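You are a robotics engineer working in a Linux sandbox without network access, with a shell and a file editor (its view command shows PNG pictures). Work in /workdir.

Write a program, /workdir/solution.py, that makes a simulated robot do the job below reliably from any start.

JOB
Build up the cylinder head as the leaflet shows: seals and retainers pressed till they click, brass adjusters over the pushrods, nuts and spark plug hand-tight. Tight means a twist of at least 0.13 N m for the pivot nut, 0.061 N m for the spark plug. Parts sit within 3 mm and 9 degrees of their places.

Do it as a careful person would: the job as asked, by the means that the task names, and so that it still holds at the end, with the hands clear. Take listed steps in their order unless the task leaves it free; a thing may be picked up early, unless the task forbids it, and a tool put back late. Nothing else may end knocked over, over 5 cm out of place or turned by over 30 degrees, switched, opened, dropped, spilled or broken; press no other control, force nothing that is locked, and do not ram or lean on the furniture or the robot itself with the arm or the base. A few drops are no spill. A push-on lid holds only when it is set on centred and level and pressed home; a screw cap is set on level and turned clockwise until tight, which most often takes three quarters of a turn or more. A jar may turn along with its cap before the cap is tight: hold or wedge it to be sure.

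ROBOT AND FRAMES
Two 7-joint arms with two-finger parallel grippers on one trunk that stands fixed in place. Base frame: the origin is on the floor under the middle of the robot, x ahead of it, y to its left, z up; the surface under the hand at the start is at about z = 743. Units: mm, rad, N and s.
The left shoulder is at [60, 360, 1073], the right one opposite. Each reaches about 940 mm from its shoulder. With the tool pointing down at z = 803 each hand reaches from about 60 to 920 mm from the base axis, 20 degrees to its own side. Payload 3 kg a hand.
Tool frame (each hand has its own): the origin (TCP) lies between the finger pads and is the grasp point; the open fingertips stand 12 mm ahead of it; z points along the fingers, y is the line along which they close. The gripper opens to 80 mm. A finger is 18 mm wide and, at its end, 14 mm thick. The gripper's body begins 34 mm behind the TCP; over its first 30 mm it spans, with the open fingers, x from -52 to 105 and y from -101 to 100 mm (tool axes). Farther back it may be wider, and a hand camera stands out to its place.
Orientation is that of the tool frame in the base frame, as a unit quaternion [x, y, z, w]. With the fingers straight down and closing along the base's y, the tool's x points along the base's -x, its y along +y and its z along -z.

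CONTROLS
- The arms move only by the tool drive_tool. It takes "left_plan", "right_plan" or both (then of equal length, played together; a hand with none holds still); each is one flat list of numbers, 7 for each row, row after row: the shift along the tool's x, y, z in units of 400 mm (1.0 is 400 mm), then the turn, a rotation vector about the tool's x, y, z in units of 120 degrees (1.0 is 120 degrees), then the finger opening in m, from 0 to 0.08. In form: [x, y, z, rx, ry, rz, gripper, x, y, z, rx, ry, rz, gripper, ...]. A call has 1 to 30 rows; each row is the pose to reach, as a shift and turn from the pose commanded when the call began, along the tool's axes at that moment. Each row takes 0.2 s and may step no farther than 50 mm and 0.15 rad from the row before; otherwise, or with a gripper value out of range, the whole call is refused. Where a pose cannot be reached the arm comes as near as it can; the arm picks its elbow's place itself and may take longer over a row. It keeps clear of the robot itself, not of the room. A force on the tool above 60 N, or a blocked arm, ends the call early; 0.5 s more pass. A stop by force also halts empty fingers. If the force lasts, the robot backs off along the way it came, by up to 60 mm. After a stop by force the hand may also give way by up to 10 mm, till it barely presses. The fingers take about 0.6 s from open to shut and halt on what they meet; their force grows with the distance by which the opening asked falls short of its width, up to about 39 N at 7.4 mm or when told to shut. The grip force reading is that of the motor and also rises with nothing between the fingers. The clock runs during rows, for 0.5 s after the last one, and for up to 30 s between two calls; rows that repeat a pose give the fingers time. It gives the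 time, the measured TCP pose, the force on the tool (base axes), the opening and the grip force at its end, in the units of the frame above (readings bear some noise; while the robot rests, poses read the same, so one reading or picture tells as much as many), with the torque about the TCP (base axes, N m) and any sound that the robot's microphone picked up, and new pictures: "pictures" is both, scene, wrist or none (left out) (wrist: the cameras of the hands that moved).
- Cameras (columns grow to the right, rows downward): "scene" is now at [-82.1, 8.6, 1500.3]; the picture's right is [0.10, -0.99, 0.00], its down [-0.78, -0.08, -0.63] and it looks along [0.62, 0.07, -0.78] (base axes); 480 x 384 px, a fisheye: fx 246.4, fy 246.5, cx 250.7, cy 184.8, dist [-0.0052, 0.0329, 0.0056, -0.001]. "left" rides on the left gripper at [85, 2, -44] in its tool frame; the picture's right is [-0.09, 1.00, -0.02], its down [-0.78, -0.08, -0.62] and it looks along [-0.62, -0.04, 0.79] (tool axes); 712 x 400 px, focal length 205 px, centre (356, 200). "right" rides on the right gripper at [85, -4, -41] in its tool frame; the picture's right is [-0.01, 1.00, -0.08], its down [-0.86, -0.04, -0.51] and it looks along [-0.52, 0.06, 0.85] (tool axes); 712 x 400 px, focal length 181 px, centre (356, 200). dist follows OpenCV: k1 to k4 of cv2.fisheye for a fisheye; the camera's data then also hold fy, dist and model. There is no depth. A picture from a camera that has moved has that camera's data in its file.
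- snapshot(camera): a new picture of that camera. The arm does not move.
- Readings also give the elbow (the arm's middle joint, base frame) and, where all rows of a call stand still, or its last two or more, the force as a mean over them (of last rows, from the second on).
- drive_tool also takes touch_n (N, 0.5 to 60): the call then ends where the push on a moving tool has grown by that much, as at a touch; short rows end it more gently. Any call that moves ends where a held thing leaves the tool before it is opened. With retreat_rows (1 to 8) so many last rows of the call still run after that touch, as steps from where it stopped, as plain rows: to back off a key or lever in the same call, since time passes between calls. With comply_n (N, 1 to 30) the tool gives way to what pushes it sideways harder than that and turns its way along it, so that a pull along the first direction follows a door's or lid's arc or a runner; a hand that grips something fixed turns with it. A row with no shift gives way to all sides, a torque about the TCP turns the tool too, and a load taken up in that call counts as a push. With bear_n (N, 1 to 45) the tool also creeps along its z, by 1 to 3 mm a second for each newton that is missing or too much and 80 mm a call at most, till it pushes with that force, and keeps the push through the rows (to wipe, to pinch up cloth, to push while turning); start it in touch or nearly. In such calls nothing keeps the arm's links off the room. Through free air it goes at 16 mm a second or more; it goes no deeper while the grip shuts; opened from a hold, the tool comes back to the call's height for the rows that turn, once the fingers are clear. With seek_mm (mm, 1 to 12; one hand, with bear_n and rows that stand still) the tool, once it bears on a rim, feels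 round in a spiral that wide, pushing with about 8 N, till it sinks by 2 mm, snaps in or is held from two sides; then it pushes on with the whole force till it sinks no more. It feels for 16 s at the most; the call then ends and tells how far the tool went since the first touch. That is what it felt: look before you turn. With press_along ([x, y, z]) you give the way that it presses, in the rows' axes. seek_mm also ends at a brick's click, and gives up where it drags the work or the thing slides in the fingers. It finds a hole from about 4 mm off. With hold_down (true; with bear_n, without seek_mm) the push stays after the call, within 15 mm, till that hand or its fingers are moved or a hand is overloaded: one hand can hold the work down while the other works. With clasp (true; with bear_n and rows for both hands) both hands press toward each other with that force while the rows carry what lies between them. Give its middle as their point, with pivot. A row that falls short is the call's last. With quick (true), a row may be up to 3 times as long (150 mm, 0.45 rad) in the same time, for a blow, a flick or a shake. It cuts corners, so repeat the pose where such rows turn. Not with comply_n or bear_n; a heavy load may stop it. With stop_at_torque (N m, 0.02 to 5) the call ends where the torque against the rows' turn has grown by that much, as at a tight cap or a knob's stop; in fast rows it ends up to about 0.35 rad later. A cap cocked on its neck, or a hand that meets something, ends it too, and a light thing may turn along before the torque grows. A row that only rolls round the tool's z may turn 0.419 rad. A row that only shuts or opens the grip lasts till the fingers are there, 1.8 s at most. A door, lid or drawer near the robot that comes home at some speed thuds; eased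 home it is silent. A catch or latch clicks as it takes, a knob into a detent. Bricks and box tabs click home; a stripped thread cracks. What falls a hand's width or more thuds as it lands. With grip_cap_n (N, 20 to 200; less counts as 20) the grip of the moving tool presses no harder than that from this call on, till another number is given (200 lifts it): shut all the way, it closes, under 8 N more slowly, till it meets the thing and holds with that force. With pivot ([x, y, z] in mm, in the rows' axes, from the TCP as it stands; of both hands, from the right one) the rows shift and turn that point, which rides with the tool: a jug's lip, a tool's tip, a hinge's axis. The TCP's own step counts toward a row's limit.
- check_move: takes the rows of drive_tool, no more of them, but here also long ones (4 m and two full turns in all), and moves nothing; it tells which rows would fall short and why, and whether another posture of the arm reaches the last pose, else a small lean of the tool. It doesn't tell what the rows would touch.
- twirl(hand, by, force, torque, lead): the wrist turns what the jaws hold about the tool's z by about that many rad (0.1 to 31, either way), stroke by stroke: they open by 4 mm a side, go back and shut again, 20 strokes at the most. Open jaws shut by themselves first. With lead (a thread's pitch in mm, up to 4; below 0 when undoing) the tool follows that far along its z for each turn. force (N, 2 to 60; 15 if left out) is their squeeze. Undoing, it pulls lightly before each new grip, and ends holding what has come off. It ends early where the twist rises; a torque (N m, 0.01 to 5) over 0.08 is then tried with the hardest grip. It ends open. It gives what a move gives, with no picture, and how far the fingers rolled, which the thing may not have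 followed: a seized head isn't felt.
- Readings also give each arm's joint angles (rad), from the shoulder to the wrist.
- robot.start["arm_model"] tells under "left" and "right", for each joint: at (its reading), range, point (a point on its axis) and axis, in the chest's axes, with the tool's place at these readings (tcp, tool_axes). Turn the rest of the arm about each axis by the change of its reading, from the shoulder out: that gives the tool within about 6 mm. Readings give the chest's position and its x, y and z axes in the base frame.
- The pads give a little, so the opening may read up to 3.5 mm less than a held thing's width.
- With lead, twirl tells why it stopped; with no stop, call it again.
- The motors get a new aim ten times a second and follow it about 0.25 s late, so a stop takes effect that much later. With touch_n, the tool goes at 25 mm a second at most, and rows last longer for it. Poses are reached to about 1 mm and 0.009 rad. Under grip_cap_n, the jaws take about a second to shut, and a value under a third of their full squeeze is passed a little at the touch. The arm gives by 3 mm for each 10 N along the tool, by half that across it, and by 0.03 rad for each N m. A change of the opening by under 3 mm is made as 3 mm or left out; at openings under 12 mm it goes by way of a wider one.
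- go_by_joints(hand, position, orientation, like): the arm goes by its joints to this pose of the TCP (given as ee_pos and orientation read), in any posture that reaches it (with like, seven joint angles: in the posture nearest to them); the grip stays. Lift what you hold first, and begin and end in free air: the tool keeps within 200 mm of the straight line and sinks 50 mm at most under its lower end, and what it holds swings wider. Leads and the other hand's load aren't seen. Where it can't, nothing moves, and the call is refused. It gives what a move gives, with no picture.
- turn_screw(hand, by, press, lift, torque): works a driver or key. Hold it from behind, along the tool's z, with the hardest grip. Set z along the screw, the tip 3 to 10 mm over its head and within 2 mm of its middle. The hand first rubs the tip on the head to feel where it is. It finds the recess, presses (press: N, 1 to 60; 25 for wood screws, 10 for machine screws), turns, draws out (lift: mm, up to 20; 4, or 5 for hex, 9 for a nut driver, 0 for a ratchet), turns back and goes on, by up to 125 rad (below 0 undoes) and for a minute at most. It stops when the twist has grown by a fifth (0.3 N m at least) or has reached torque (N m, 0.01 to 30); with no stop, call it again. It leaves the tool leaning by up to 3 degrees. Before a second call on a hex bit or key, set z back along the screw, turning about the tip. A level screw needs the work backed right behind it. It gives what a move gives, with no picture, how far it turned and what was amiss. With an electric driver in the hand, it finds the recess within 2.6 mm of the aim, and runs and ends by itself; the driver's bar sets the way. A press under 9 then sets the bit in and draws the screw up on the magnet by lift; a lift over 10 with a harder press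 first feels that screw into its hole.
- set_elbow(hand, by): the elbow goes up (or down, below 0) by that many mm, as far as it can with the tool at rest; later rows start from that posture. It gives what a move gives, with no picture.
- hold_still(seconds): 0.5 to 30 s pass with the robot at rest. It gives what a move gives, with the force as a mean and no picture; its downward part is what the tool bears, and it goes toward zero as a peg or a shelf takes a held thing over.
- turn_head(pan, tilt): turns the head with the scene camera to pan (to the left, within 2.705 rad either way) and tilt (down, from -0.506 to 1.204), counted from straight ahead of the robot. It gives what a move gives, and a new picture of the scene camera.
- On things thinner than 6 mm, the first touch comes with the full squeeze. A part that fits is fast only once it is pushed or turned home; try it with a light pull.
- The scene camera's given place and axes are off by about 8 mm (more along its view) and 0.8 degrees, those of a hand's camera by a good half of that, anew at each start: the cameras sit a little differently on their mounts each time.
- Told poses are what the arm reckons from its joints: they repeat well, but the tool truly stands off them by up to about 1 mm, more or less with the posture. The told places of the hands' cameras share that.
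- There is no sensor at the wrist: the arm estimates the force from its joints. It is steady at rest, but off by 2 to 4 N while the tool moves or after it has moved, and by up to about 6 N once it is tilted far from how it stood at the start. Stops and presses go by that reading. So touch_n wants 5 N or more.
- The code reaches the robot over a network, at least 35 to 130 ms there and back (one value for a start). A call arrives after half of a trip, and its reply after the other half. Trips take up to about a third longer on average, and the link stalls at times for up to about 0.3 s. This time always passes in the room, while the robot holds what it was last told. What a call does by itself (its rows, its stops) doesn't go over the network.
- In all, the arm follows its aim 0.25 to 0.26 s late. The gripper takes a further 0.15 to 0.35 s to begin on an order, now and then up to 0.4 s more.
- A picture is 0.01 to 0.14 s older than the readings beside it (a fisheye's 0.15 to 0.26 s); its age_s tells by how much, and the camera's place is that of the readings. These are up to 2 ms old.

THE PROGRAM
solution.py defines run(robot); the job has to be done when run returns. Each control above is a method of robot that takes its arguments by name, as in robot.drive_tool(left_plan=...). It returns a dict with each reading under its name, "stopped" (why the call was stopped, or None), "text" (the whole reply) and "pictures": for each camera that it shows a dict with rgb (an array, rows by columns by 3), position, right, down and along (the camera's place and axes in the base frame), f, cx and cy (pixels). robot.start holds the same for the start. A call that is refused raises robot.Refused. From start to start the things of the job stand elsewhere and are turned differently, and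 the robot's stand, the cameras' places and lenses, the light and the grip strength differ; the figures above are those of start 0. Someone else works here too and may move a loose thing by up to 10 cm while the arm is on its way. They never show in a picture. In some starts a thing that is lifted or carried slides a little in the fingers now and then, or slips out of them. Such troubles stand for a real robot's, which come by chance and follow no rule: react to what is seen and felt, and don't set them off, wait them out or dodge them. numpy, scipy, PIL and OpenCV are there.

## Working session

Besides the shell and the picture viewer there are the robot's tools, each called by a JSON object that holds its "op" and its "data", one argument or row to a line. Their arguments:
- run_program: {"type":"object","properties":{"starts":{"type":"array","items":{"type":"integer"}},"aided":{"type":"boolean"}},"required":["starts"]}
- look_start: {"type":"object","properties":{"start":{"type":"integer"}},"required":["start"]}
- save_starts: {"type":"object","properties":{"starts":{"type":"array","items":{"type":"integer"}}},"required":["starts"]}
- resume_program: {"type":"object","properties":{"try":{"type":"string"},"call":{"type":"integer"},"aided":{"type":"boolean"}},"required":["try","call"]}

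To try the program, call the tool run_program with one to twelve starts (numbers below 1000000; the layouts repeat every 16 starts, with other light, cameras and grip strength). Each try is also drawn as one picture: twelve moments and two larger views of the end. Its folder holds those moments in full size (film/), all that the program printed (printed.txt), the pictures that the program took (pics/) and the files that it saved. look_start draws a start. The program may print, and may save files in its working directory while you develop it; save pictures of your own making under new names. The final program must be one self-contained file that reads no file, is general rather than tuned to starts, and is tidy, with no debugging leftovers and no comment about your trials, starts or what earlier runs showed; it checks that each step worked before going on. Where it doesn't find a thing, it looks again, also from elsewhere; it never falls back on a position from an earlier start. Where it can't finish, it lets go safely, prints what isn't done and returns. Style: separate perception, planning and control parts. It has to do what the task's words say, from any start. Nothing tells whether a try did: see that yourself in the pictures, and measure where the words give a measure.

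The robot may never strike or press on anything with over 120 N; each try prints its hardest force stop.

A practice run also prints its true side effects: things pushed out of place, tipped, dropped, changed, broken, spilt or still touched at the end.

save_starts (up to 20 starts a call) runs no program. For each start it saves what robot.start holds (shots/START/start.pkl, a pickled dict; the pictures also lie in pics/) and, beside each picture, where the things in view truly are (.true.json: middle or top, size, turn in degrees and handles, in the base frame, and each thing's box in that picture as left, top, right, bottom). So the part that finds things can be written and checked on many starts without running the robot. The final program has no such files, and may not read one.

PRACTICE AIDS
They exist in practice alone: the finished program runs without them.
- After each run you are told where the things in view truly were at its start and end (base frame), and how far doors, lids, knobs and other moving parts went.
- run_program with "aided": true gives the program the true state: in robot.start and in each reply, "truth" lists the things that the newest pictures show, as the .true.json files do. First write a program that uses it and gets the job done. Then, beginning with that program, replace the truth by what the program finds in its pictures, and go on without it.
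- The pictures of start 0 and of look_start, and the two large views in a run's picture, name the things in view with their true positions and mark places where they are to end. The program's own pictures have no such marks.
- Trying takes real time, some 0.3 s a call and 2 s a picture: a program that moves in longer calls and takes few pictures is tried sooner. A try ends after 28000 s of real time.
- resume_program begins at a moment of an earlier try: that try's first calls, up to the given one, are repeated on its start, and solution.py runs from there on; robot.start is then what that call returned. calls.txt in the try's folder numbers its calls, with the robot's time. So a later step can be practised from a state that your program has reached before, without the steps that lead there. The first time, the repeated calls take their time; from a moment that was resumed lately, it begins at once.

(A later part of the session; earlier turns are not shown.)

View /workdir/v/a.png

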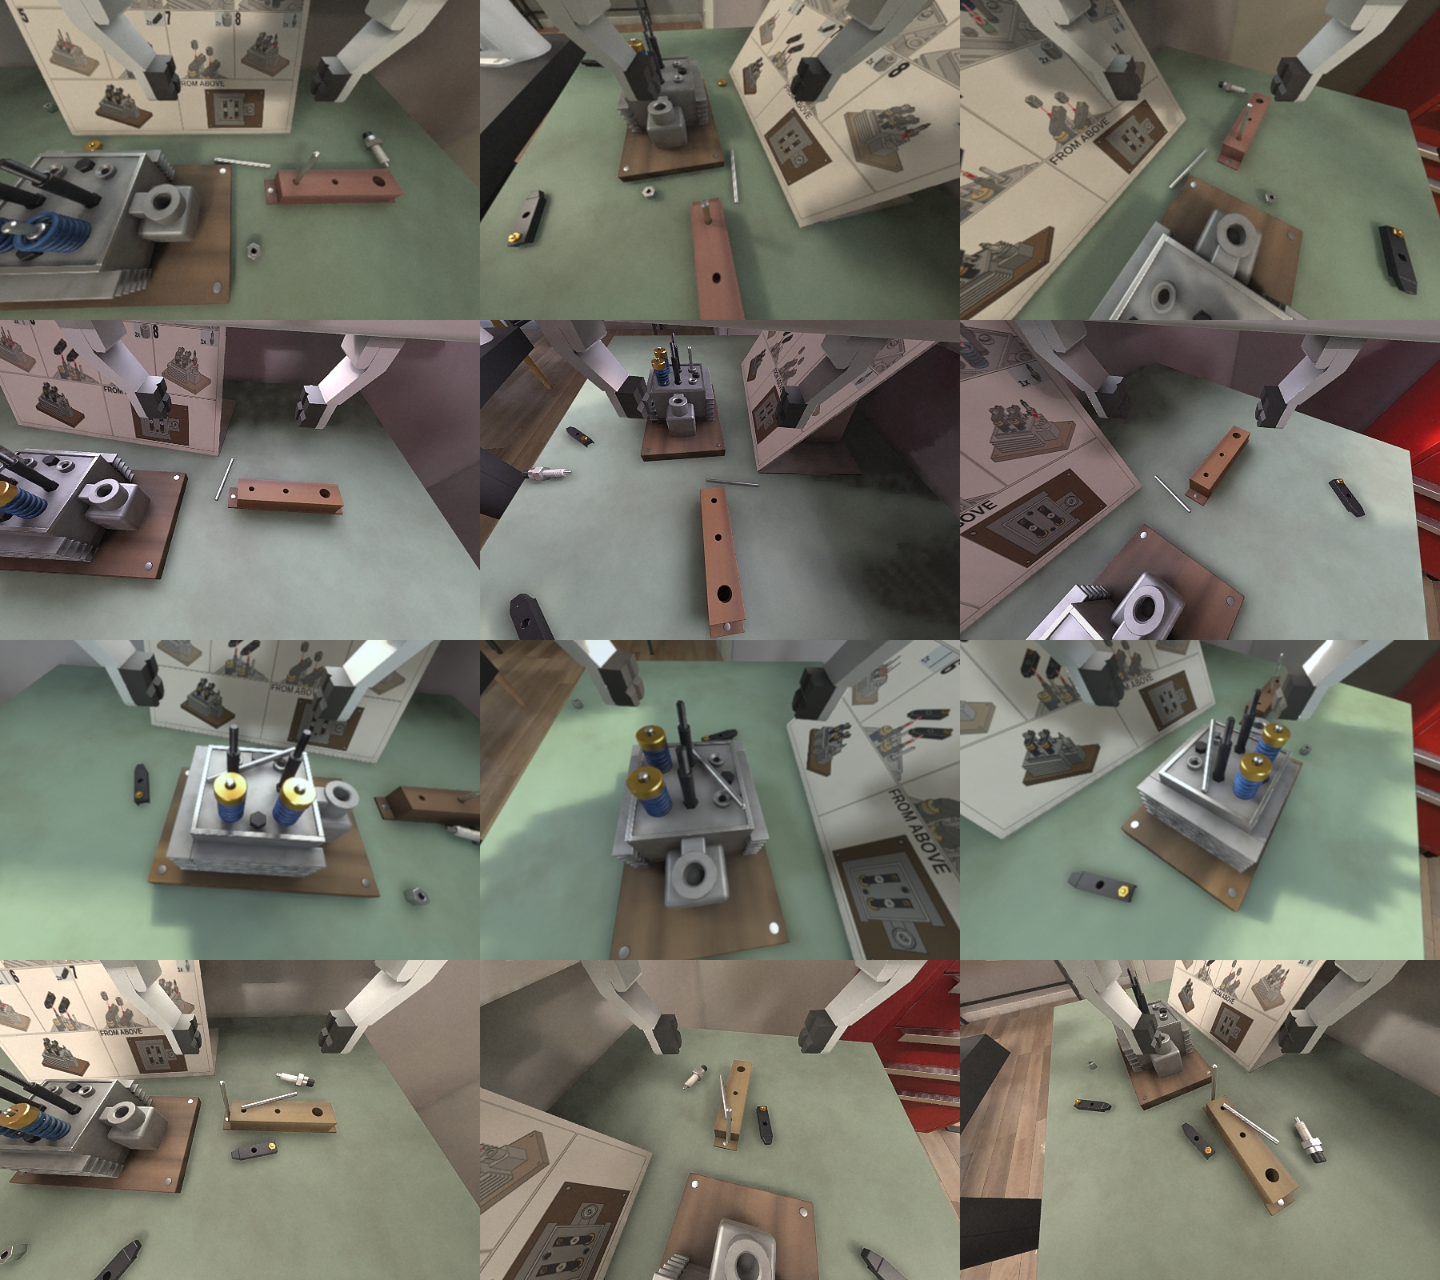

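```bash
cd /workdir && wc -l src/* dev/*.py dev/*.sh && cat src/a_geometry* src/b_models*
```

```text
   242 src/a_geometry.py
   102 src/b_models.py
   221 src/c_fit.py
   136 src/d_scene.py
   310 src/e_parts.py
   112 src/e_sight.py
   111 src/f_reach.py
   105 src/g_plan.py
   296 src/g_ways.py
   191 src/h_arm.py
   113 src/i_crew.py
   298 src/j_job.py
    48 dev/ba.py
    48 dev/base.py
    10 dev/calls.py
    42 dev/dims.py
    24 dev/drop.py
    14 dev/e1.py
    38 dev/e2.py
    25 dev/e3.py
    25 dev/e4.py
     9 dev/e5.py
    35 dev/e6.py
    29 dev/e7.py
    17 dev/e8.py
    10 dev/e9.py
     8 dev/ed.py
    14 dev/j1.py
     7 dev/last.py
   115 dev/lib.py
     7 dev/m1.py
    12 dev/r1.py
     7 dev/r10.py
    12 dev/r11.py
    13 dev/r12.py
     8 dev/r13.py
    17 dev/r14.py
    16 dev/r15.py
    11 dev/r2.py
    15 dev/r3.py
    11 dev/r4.py
    16 dev/r5.py
    16 dev/r6.py
     2 dev/r6h.py
    11 dev/r7.py
    11 dev/r8.py
    14 dev/r9.py
    20 dev/rec.py
    13 dev/t1.py
    13 dev/t10.py
    19 dev/t11.py
    10 dev/t2.py
    14 dev/t3.py
     8 dev/t4.py
    11 dev/t5.py
    23 dev/t6.py
    12 dev/t7.py
     7 dev/t7b.py
    15 dev/t8.py
    29 dev/t9.py
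    21 dev/util.py
    24 dev/v1.py
    15 dev/x.py
    81 dev/xrig.py
     2 dev/mk.sh
     4 dev/par.sh
  3295 total
import itertools
from collections import Counter
from contextlib import suppress
from dataclasses import dataclass, field, replace
from functools import cache, cached_property

import cv2
import numpy as np
from scipy import ndimage
from scipy.spatial.transform import Rotation

# ======================================================================================
# Geometry
# ======================================================================================

X, Y, Z = np.eye(3)
DOWN = np.diag([-1.0, 1.0, -1.0])
HANDS = ("left", "right")
rad = np.radians
norm = np.linalg.norm


def turn(vector):
    return cv2.Rodrigues(np.asarray(vector, float))[0]


def turn_vector(matrix):
    return Rotation.from_matrix(matrix).as_rotvec()


def unit(v):
    return v / (norm(v, axis=-1, keepdims=True) + 1e-12)


def wrap(angle, period=2 * np.pi):
    return (angle + period / 2) % period - period / 2


def heading(v):
    return np.arctan2(v[1], v[0])


def shares(length, step):
    return np.linspace(0, 1, int(np.ceil(length / step)) + 1)


def circle(count):
    angles = np.arange(count) * 2 * np.pi / count
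    return np.c_[np.cos(angles), np.sin(angles)]


class Pose:
    """A rigid placement: position p and axes R (as columns)."""

    def __init__(self, p=(0, 0, 0), R=None):
        self.p = np.array(p, float)
        self.R = np.eye(3) if R is None else R

    def __matmul__(self, other):
        return Pose(self.p + self.R @ other.p, self.R @ other.R)

    def inverse(self):
        return Pose(-self.R.T @ self.p, self.R.T)

    def apply(self, points):
        return np.asarray(points) @ self.R.T + self.p

    def local(self, points):
        return (np.asarray(points) - self.p) @ self.R

    def shifted(self, by):
        return Pose(self.p + by, self.R)

    def turned(self, vector):
        return Pose(self.p, turn(vector) @ self.R)

    def at_height(self, z):
        return Pose([self.p[0], self.p[1], z], self.R)

    def toward(self, other, share):
        spin = turn_vector(other.R @ self.R.T)
        return Pose(self.p + share * (other.p - self.p), turn(share * spin) @ self.R)


class Solid:
    """An upright convex piece of a model between the heights z0 and z1.

    edges names what shows in pictures: t(op rim), b(ottom rim), s(ides).
    """

    SKIN = 0.25

    def __init__(self, z0, z1, edges, paint):
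        self.z0, self.z1, self.edges, self.paint = z0, z1, edges, paint

    def entry(self, origin, rays, skin=0.0):
        """Ray parameter at which each ray enters the solid shrunk by skin; inf if never."""
        dz = np.where(abs(rays[:, 2]) < 1e-9, 1e-9, rays[:, 2])
        a, b = (self.z0 + skin - origin[2]) / dz, (self.z1 - skin - origin[2]) / dz
        near, far = self.span(origin[:2], rays[:, :2], skin)
        near = np.maximum(near, np.minimum(a, b))
        far = np.minimum(far, np.maximum(a, b))
        return np.where((near < far) & (far > 0), near, np.inf)

    def distance(self, points):
        side = self.side_distance(points[:, :2])
        cap = np.maximum(self.z0 - points[:, 2], points[:, 2] - self.z1)
        outside = np.hypot(np.maximum(side, 0), np.maximum(cap, 0))
        return outside + np.minimum(np.maximum(side, cap), 0)

    def shell(self, step):
        """Points on the solid's surface, about step apart."""
        ring = [a + np.outer(shares(norm(b - a), step)[1:], b - a)
                for a, b in zip(self.corners, np.roll(self.corners, -1, 0))]
        ring = np.concatenate(ring)
        across = (a + (b - a) * shares(b - a, step) for a, b in zip(ring.min(0), ring.max(0)))
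        cap = np.array(list(itertools.product(*across)))
        cap = cap[self.side_distance(cap) < -step / 3]
        levels = [(ring, self.z0 + k * (self.z1 - self.z0)) for k in shares(self.z1 - self.z0, step)]
        levels += [(cap, self.z0), (cap, self.z1)]
        return np.concatenate([np.c_[xy, np.full(len(xy), z)] for xy, z in levels])

    @cached_property
    def hull(self):
        return self.shell(40)

    def uprights(self, corners, step):
        count = min(30, max(1, int((self.z1 - self.z0) / step)))
        z = self.z0 + (self.z1 - self.z0) * (np.arange(count) + 0.5) / count
        points = np.array([[x, y, h] for x, y in corners for h in z])
        return points, np.tile(Z, (len(points), 1))


class Round(Solid):
    """A cylinder; rings are radii of further circles on its top, such as a bore."""

    def __init__(self, r, z0, z1, at=(0, 0), rings=(), edges="tbs", paint="metal"):
        super().__init__(z0, z1, edges, paint)
        self.r, self.at, self.rings = r, np.array(at, float), rings
        self.corners = self.at + r * circle(12)

    def span(self, origin, rays, skin):
        o = origin - self.at
        a = (rays * rays).sum(1) + 1e-12
        b = rays @ o
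        root = np.sqrt(np.maximum(b * b - a * (o @ o - (self.r - skin) ** 2), 0))
        return (-b - root) / a, (-b + root) / a

    def side_distance(self, xy):
        return norm(xy - self.at, axis=1) - self.r

    def lines(self, eye, step):
        circles = [(r, self.z1) for r in self.rings]
        circles += [(self.r, z) for e, z in (("t", self.z1), ("b", self.z0)) if e in self.edges]
        for r, z in circles:
            cos, sin = circle(4 * max(3, int(1.6 * r / step))).T
            yield np.c_[self.at + r * np.c_[cos, sin], 0 * cos + z], np.c_[-sin, cos, 0 * cos]
        away = eye[:2] - self.at
        if "s" in self.edges and norm(away) > 2 * self.r:
            a = heading(away) + np.array([-1, 1]) * np.arccos(self.r / norm(away))
            yield self.uprights(self.at + self.r * np.c_[np.cos(a), np.sin(a)], step)


class Prism(Solid):
    """A prism over a convex outline that runs counter-clockwise."""

    def __init__(self, corners, z0, z1, edges="tbs", paint="metal"):
        super().__init__(z0, z1, edges, paint)
        self.corners = np.array(corners, float)
        self.sides = np.roll(self.corners, -1, 0) - self.corners
        self.normals = unit(self.sides[:, ::-1] * [1, -1])
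        self.offsets = (self.normals * self.corners).sum(1)

    def span(self, origin, rays, skin):
        rate = rays @ self.normals.T
        rate = np.where(abs(rate) < 1e-9, 1e-9, rate)
        t = (self.offsets - skin - self.normals @ origin) / rate
        return np.where(rate < 0, t, -np.inf).max(1), np.where(rate > 0, t, np.inf).min(1)

    def side_distance(self, xy):
        return (xy @ self.normals.T - self.offsets).max(1)

    def lines(self, eye, step):
        for e, z in (("t", self.z1), ("b", self.z0)):
            for corner, side in zip(self.corners, self.sides) if e in self.edges else ():
                count = min(24, max(1, int(norm(side) / step)))
                xy = corner + np.outer((np.arange(count) + 0.75) / (count + 0.5), side)
                yield np.c_[xy, np.full(count, z)], np.tile([*unit(side), 0], (count, 1))
        facing = self.normals @ eye[:2] > self.offsets
        if "s" in self.edges and facing.any():
            yield self.uprights(self.corners[facing != np.roll(facing, 1)], step)


def box(x0, x1, y0, y1, z0, z1, **look):
    (x0, x1), (y0, y1) = sorted((x0, x1)), sorted((y0, y1))
    return Prism([(x0, y0), (x1, y0), (x1, y1), (x0, y1)], z0, z1, **look)


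def hexagon(flats, z0, z1, at=(0, 0), **look):
    """A hexagonal prism with corners on the x axis and flats facing along y."""
    return Prism(circle(6) * flats / np.sqrt(3) + at, z0, z1, **look)


@dataclass
class Body:
    """Solids, scaled and placed."""

    solids: list
    pose: Pose
    scale: float = 1.0

    def place(self, points):
        return self.pose.apply(np.asarray(points) * self.scale)

    def local(self, points):
        return self.pose.local(points) / self.scale

    def entries(self, eye, points, skin=0.0):
        """Per solid, the share of the way from eye to each point at which it is met."""
        origin = self.local(eye)
        rays = self.local(points) - origin
        return np.array([s.entry(origin, rays, skin) for s in self.solids])

    def hides(self, eye, points, skin=Solid.SKIN):
        return (self.entries(eye, points, skin) < 1).any(0)

    def distance(self, points):
        local = self.local(points)
        return np.min([s.distance(local) for s in self.solids], 0) * self.scale

    @cached_property
    def hull(self):
        return self.place(np.concatenate([s.hull for s in self.solids]))

    def outline(self, eye, step):
        """Model points and tangents on the edges that the body shows to an eye."""
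        lines = [line for s in self.solids for line in s.lines(self.local(eye), step)]
        points, tangents = (np.concatenate(part) for part in zip(*lines))
        shown = ~self.hides(eye, self.place(points))
        return points[shown], tangents[shown]


# ======================================================================================
# Models: nominal shapes in mm. The kit's size at hand is measured as one scale factor.
# ======================================================================================

# Head frame: origin on the deck between the studs, x toward the pushrods, z up.
DECK_HEIGHT = 82.6
BOARD_TOP = -64.2
SIDES = (22.0, -22.0)
VALVE_X, PUSHROD_X, PLUG_Y = -26.0, 26.0, -76.0
VALVE_TOP, STUD_TOP, GUIDE_TOP, BOSS_TOP = 39.3, 58.5, 5.5, -0.7

FINGER_TIP = 12.0
PAINTS = ("table", "wood", "metal", "black", "brass", "green", "blue", "white")


def head_solids():
    solids = [
        box(-74.8, 74.8, -130.4, 98.2, -DECK_HEIGHT + 0.5, BOARD_TOP, paint="wood"),
        box(-47, 47, -51, 51, BOARD_TOP, 0, edges=""),
        box(-62.2, 62.2, -50.6, 67.9, BOARD_TOP + 8, -13.4, edges="t"),
        box(-22.5, 22.5, -94, -50, BOARD_TOP, -20.9, edges=""),
        Round(14.8, -20.9, BOSS_TOP, (0, PLUG_Y), rings=(7.4,), edges="ts"),
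    ]
    for y in SIDES:
        valve, stud, guide = (VALVE_X, y), (0, y), (PUSHROD_X, y)
        solids += [
            Round(6.25, 0, 2.8, valve, paint="brass"),
            Round(4.15, 2.8, 26, valve, edges="s"),
            Round(2.7, 26, VALVE_TOP - 0.3, valve, edges="ts"),
            hexagon(10.7, 0, 2.8, stud, edges="b", paint="black"),
            Round(4.73, 2.8, 40, stud, edges="ts", paint="black"),
            Round(2.88, 40, STUD_TOP - 0.5, stud, edges="ts", paint="black"),
            Round(7.45, 0, GUIDE_TOP, guide),
            hexagon(12, 0, 5.3, (1.5 * y, 0), paint="black"),
        ]
    screws = itertools.product((-63.1, 63.1), (-119.2, 87))
    return solids + [Round(3.85, BOARD_TOP, BOARD_TOP + 0.8, at, edges="t") for at in screws]


HEAD = head_solids()

# Rack frame: origin on the table under the block's middle, y along the block.
RACK = [
    box(-18, 18, -75, 75, 2, 32, edges="ts", paint="wood"),
    box(-18, 18, -88, 88, 0, 2, edges="t", paint="wood"),
    Round(7.6, 31.5, 32, (0, -52), edges="t", paint="black"),
]

# Leaflet frame: origin in the middle of its front foot, x to the rear, y up, z along the foot.
LEAFLET = [Prism([(0, 0), (182, 0), (146, 250), (144, 250)], -198, 198)]
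LEAFLET_FACE = [Prism([(0, 0), (1, 0), (145, 250), (144, 250)], -198, 198)]
LEAFLET_FOOT = [Prism([(0, 0), (1, 0), (0.5, 0.5)], -150, 150, edges="s")]

# Part frames: origin in the middle of the underside as fitted, z up; a rocker's adjuster at +x.
SHAPES = {
    "seal": [Round(6.2, 0, 10.7, rings=(4.4,), paint="green")],
    "spring": [Round(10.25, 0, 26.3, rings=(7.3,), paint="blue")],
    "retainer": [Round(10.75, 0, 8.2, rings=(3.1,), paint="brass")],
    "pushrod": [Round(3, 0, 89.5, edges="ts")],
    "rocker": [
        box(-22, 33, -8, 8, 0, 11, paint="black"),
        Prism([(-33, -4.3), (-22, -8), (-22, 8), (-33, 4.3)], 3, 11, paint="black"),
        Round(4, 10.5, 11, edges="t", paint="black"),
        hexagon(9, 11, 15, (26, 0), paint="brass"),
        Round(2, 15, 18, (26, 0), edges="", paint="brass"),
    ],
    "nut": [hexagon(13.8, 0, 12.8), Round(3.35, 12.3, 12.8, edges="t", paint="black")],
    "plug": [
        Round(7, 0, 12, edges="bs", paint="black"),
        Round(10.3, 12, 20, edges="bs"),
        hexagon(20.6, 20, 30),
        Round(6.5, 30, 61, edges="ts", paint="white"),
        Round(2.9, 61, 70, edges="ts"),
    ],
}


def finger_pads(opening):
    """The dark pads and their white backs, in the tool frame."""
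    h = opening / 2
    return [box(-8.75, 8.75, k * (h + a), k * (h + b), -6, 9.5)
            for k in (-1, 1) for a, b in ((0, 9.2), (9.2, 14.3))]


def fingers(opening, tip=FINGER_TIP):
    h = opening / 2
    pieces = ((9, 0, 14.3, -6.5, tip), (10, 8, 21, -15, -6), (11, 11, 27, -35, -15))
    return [box(-w, w, k * (h + a), k * (h + b), z0, z1) for k in (-1, 1) for w, a, b, z0, z1 in pieces]


def hand_screen(opening):
    """What of the hand its own camera has in front of it."""
    return [box(-24, 24, -101, 101, -100, -34), *fingers(opening, 10)]


PALM = [box(-18, 18, -101, 101, -42, -34), box(-20.5, 20.5, -102, 102, -52, -42),
        box(-23, 23, -103, 103, -110, -52), Round(27, -80, -62), Round(32, -110, -80),
        box(-52, -20, -18, 18, -84, -44)]
CAMERA_CASE = box(-15, 15, -14, 14, -28, -2)
WRIST = [Round(46, -120, -110), box(-46, 46, -86, 86, -175, -120), Round(56, -262, -175)]
```

```bash
cd /workdir && cat src/c_fit*
```

```text
# ======================================================================================
# Perception: cameras and edge fitting
# ======================================================================================


class View:
    """A hand camera's picture. fix is the shared, estimated error of the camera's mount."""

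    def __init__(self, hand, picture, mount, fix, opening):
        self.hand, self.fix, self.opening = hand, fix, opening
        self.told = told_camera(picture)
        self.tool = self.told @ mount.inverse()
        self.f = picture["f"]
        self.centre = np.array([picture["cx"], picture["cy"]]) - 0.5
        self.rgb = np.ascontiguousarray(picture["rgb"])
        self.size = np.array(self.rgb.shape[1::-1])
        self.tone = cv2.GaussianBlur(np.sqrt(self.rgb.astype(np.float32) + 10), (0, 0), 0.6)

    def camera(self, fix=None):
        fix = self.fix if fix is None else fix
        return self.told @ Pose(fix[:3], turn(fix[3:]))

    def project(self, points, fix=None):
        q = self.camera(fix).local(points)
        return q[..., :2] / np.maximum(q[..., 2:], 1.0) * self.f + self.centre

    def rays(self, pixels):
        flat = (np.asarray(pixels, float) - self.centre) / self.f
        return np.concatenate([flat, np.ones_like(flat[..., :1])], -1) @ self.camera().R.T

    def on_level(self, pixels, z):
        eye, rays = self.camera().p, self.rays(pixels)
        return eye + rays * (z - eye[2]) / np.minimum(rays[..., 2:], -1e-3)

    def render(self, bodies, grow=0):
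        """Per pixel, the index in PAINTS of the model surface that shows there; 0 for none."""
        canvas, camera = np.zeros(self.rgb.shape[:2], np.uint8), self.camera()
        pieces = [(camera.local(b.place(s.hull)), s.paint) for b in bodies for s in b.solids]
        for points, paint in sorted(pieces, key=lambda piece: -norm(piece[0].mean(0))):
            points = points[points[:, 2] > 8]
            if len(points) > 2:
                pixels = (points[:, :2] / points[:, 2:] * self.f + self.centre) * 8
                rim = cv2.convexHull(pixels.round().astype(np.int32))
                cv2.fillConvexPoly(canvas, rim, PAINTS.index(paint), shift=3)
        return cv2.dilate(canvas, np.ones((2 * grow + 1,) * 2, np.uint8))

    @cached_property
    def free(self):
        """Mask of the pixels in which the hand itself does not show."""
        hand = self.render([Body(hand_screen(self.opening), self.tool)], 5)
        return np.pad(hand[1:-1, 1:-1] == 0, 1)

    def light(self):
        """Logarithms of red, green and blue, so that shade only adds a constant."""
        return cv2.split(np.log(cv2.GaussianBlur(self.rgb.astype(np.float32), (0, 0), 0.7) + 6))

    @cached_property
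    def edges(self):
        """How clear an edge each pixel lies on, in percent, for eight directions across the edge."""
        dx, dy = (cv2.Sobel(self.tone, -1, *order, scale=1 / 8) for order in ((1, 0), (0, 1)))
        xx, xy, yy = (dx * dx).sum(2), (dx * dy).sum(2), (dy * dy).sum(2)
        maps = []
        for angle in np.arange(8) * np.pi / 8:
            c, s = float(np.cos(angle)), float(np.sin(angle))
            power = c * c * xx + 2 * c * s * xy + s * s * yy
            clear = cv2.GaussianBlur((power / (xx + yy + 0.08)) ** 2, (0, 0), 0.7)
            maps.append(np.int8(np.rint(100 * (clear - cv2.blur(clear, (13, 13))))))
        return np.pad(np.array(maps)[:, 1:-1, 1:-1], ((0, 0), (1, 1), (1, 1)))

    def sees(self, points, others=(), border=4):
        """Which points lie in the picture, hidden neither by the hand nor by other bodies."""
        pixels, eye = self.project(points), self.camera().p
        seen = ((pixels > border) & (pixels < self.size - 1 - border)).all(1)
        for body in [Body(hand_screen(self.opening), self.tool), *others]:
            seen &= ~body.hides(eye, points, -0.7)
        return seen


def told_camera(picture):
    axes = np.stack([picture["right"], picture["down"], picture["along"]], 1)
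    return Pose(picture["position"], Rotation.from_matrix(axes).as_matrix())


def sample(image, pixels):
    """Bilinear values of an image at an array of pixel positions."""
    flat = pixels.reshape(-1, 2).astype(np.float32)
    padded = np.resize(flat, (len(flat) // 512 + 1, 512, 2))
    values = cv2.remap(image, padded, None, cv2.INTER_LINEAR, borderMode=cv2.BORDER_REPLICATE)
    values = values.reshape(-1, *image.shape[2:])[:len(flat)]
    return values.reshape(*pixels.shape[:-1], *image.shape[2:])


class Trace:
    """The edges of one body in one view, with the picture's contrast across each."""

    CLEAR_EDGE = 0.45

    def __init__(self, view, body, reach, others=()):
        self.view = view
        eye = view.camera().p
        step = max(2.0, reach / 2) * norm(eye - body.pose.p) / view.f
        points, tangents = body.outline(eye, max(step, 0.9))
        world = body.place(points)
        seen = view.sees(world, others) if others is not None else np.ones(len(world), bool)
        self.points, self.shown = points[seen], seen.mean()
        self.pixels = view.project(world[seen])
        along = unit(view.project(body.place(self.points + 0.1 * tangents[seen])) - self.pixels)
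        self.normals = along[:, ::-1] * [1, -1]
        self.blur = max(0.5, reach / 6)
        self.offsets = np.arange(-reach - 3 * self.blur, reach + 3.01 * self.blur, self.blur / 2)
        self.contrast = self.peaks = np.zeros((0, len(self.offsets)))
        if seen.any():
            self.measure(along)

    def measure(self, along):
        across = self.pixels[:, None] + self.offsets[:, None] * self.normals[:, None]
        aside = 1.4 * self.blur * along[:, None]
        profile = sum(sample(self.view.tone, across + k * aside) for k in (-1, 0, 1)) / 3
        slope = 4 * norm(ndimage.gaussian_filter1d(profile, 2, 1, order=1, mode="nearest"), axis=2)
        before, after = np.roll(slope, 1, 1), np.roll(slope, -1, 1)
        crest = (slope > before) & (slope >= after)
        crest[:, :4] = crest[:, -4:] = False
        bend = np.minimum(before + after - 2 * slope, -1e-6)
        self.peaks = self.offsets + self.blur / 2 * np.clip((before - after) / (2 * bend), -1, 1)
        self.contrast = slope * crest

    def scores(self, body, moves):
        """Summed clearness of the picture's edges under the body's, for each adjustment in moves."""
        camera, arms = self.view.camera(), body.place(self.points) - body.pose.p
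        effects = [np.tile(axis, (len(arms), 1)) for axis in (X, Y, Z)]
        effects = np.array(effects + [np.cross(Z, arms), arms / body.scale]) @ camera.R
        base, effects = np.float32(camera.local(arms + body.pose.p)), np.float32(effects)
        direction, scores = np.rint(heading(self.normals.T) * 8 / np.pi).astype(int) % 8, []
        for batch in np.array_split(np.float32(moves), len(moves) * len(base) // 100_000 + 1):
            x, y, z = (base[:, i] + batch @ effects[..., i] for i in range(3))
            zoom = np.float32(self.view.f) / np.maximum(z, 1)
            column, row = (np.clip(a * zoom + np.float32(c + 0.5), 0, int(n) - 1).astype(np.int32)
                           for a, c, n in zip((x, y), self.view.centre, self.view.size))
            scores.append(self.view.edges[direction, row, column].sum(1) / 100)
        return np.concatenate(scores)

    def shift(self, body, fix=None):
        moved = self.view.project(body.place(self.points), fix) - self.pixels
        return (moved * self.normals).sum(1)

    def match(self, shift, spread):
        """Miss and weight of the likeliest picture edge for each model point."""
        near = np.exp(-0.5 * ((self.peaks - shift[:, None]) / spread) ** 2)
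        best = np.arange(len(shift)), (self.contrast * near).argmax(1)
        power = self.contrast[best] ** 2
        return self.peaks[best] - shift, near[best] * power / (power + self.CLEAR_EDGE ** 2)


@dataclass
class Fit:
    values: np.ndarray
    sigma: np.ndarray
    support: list
    shown: list


def fit_edges(arrange, prior, reaches=(4, 2), start=None):
    """Find the values with which model edges fall on picture edges.

    arrange(values) lists (view, body, camera fix or None, screening bodies); prior gives
    each value's expected size; reaches are the search widths, in pixels, of the rounds.
    """
    prior = np.asarray(prior, float)
    values = np.zeros(len(prior)) if start is None else np.array(start, float)
    for reach in reaches:
        traces = [Trace(view, body, reach, others) for view, body, _, others in arrange(values)]

        def shifts(v):
            return np.concatenate([t.shift(b, fix) for t, (_, b, fix, _) in zip(traces, arrange(v))])

        base = shifts(values)
        slopes = np.stack([shifts(values + 1e-3 * d) - base for d in np.diag(prior)], 1) * 1e3
        cuts = np.cumsum([len(t.points) for t in traces])[:-1]
        step = np.zeros(len(prior))
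        for spread in np.geomspace(0.7 * reach, max(0.6, 0.2 * reach), 8):
            parts = np.split(base + slopes @ step, cuts)
            matches = [t.match(part, spread) for t, part in zip(traces, parts)]
            miss, weight = (np.concatenate(m) for m in zip(*matches))
            weighted = slopes.T * weight / spread ** 2
            stiffness = weighted @ slopes + np.eye(len(prior))
            step += np.linalg.solve(stiffness, weighted @ miss - values / prior - step)
        values = values + step * prior
    sigma = np.sqrt(np.diag(np.linalg.inv(stiffness))) * prior
    support = [w.mean() if len(w) else 0.0 for _, w in matches]
    return Fit(values, sigma, support, [t.shown for t in traces])


def adjusted(body, values):
    """A body shifted by values[:3], turned about z by values[3] and grown by values[4]."""
    shift, (yaw, growth) = values[:3], np.append(values, (0, 0))[3:5]
    return Body(body.solids, body.pose.shifted(shift).turned(Z * yaw), body.scale + growth)


def span(limit, step):
    return np.arange(-round(limit / step), round(limit / step) + 1) * step


def lattice(xs=(0,), ys=(0,), zs=(0,), yaws=(0,), growths=(0,), axes=None):
    """All combinations of adjustments, with the shifts along the given axes."""
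    moves = np.stack(np.meshgrid(xs, ys, zs, yaws, growths), -1).reshape(-1, 5).astype(float)
    moves[:, :3] = moves[:, :3] @ (np.eye(3) if axes is None else axes).T
    return moves


def search_edges(views, body, moves, others=()):
    """The adjusted body whose edges fall best on picture edges, and its score."""
    traces = [Trace(view, body, 6, others) for view in views]
    scores = sum(trace.scores(body, moves) for trace in traces)
    count = sum(len(trace.points) for trace in traces)
    return scores.max() / (count + 10), adjusted(body, moves[scores.argmax()])


def best_scored(results):
    return max(results, key=lambda result: result[0])
```

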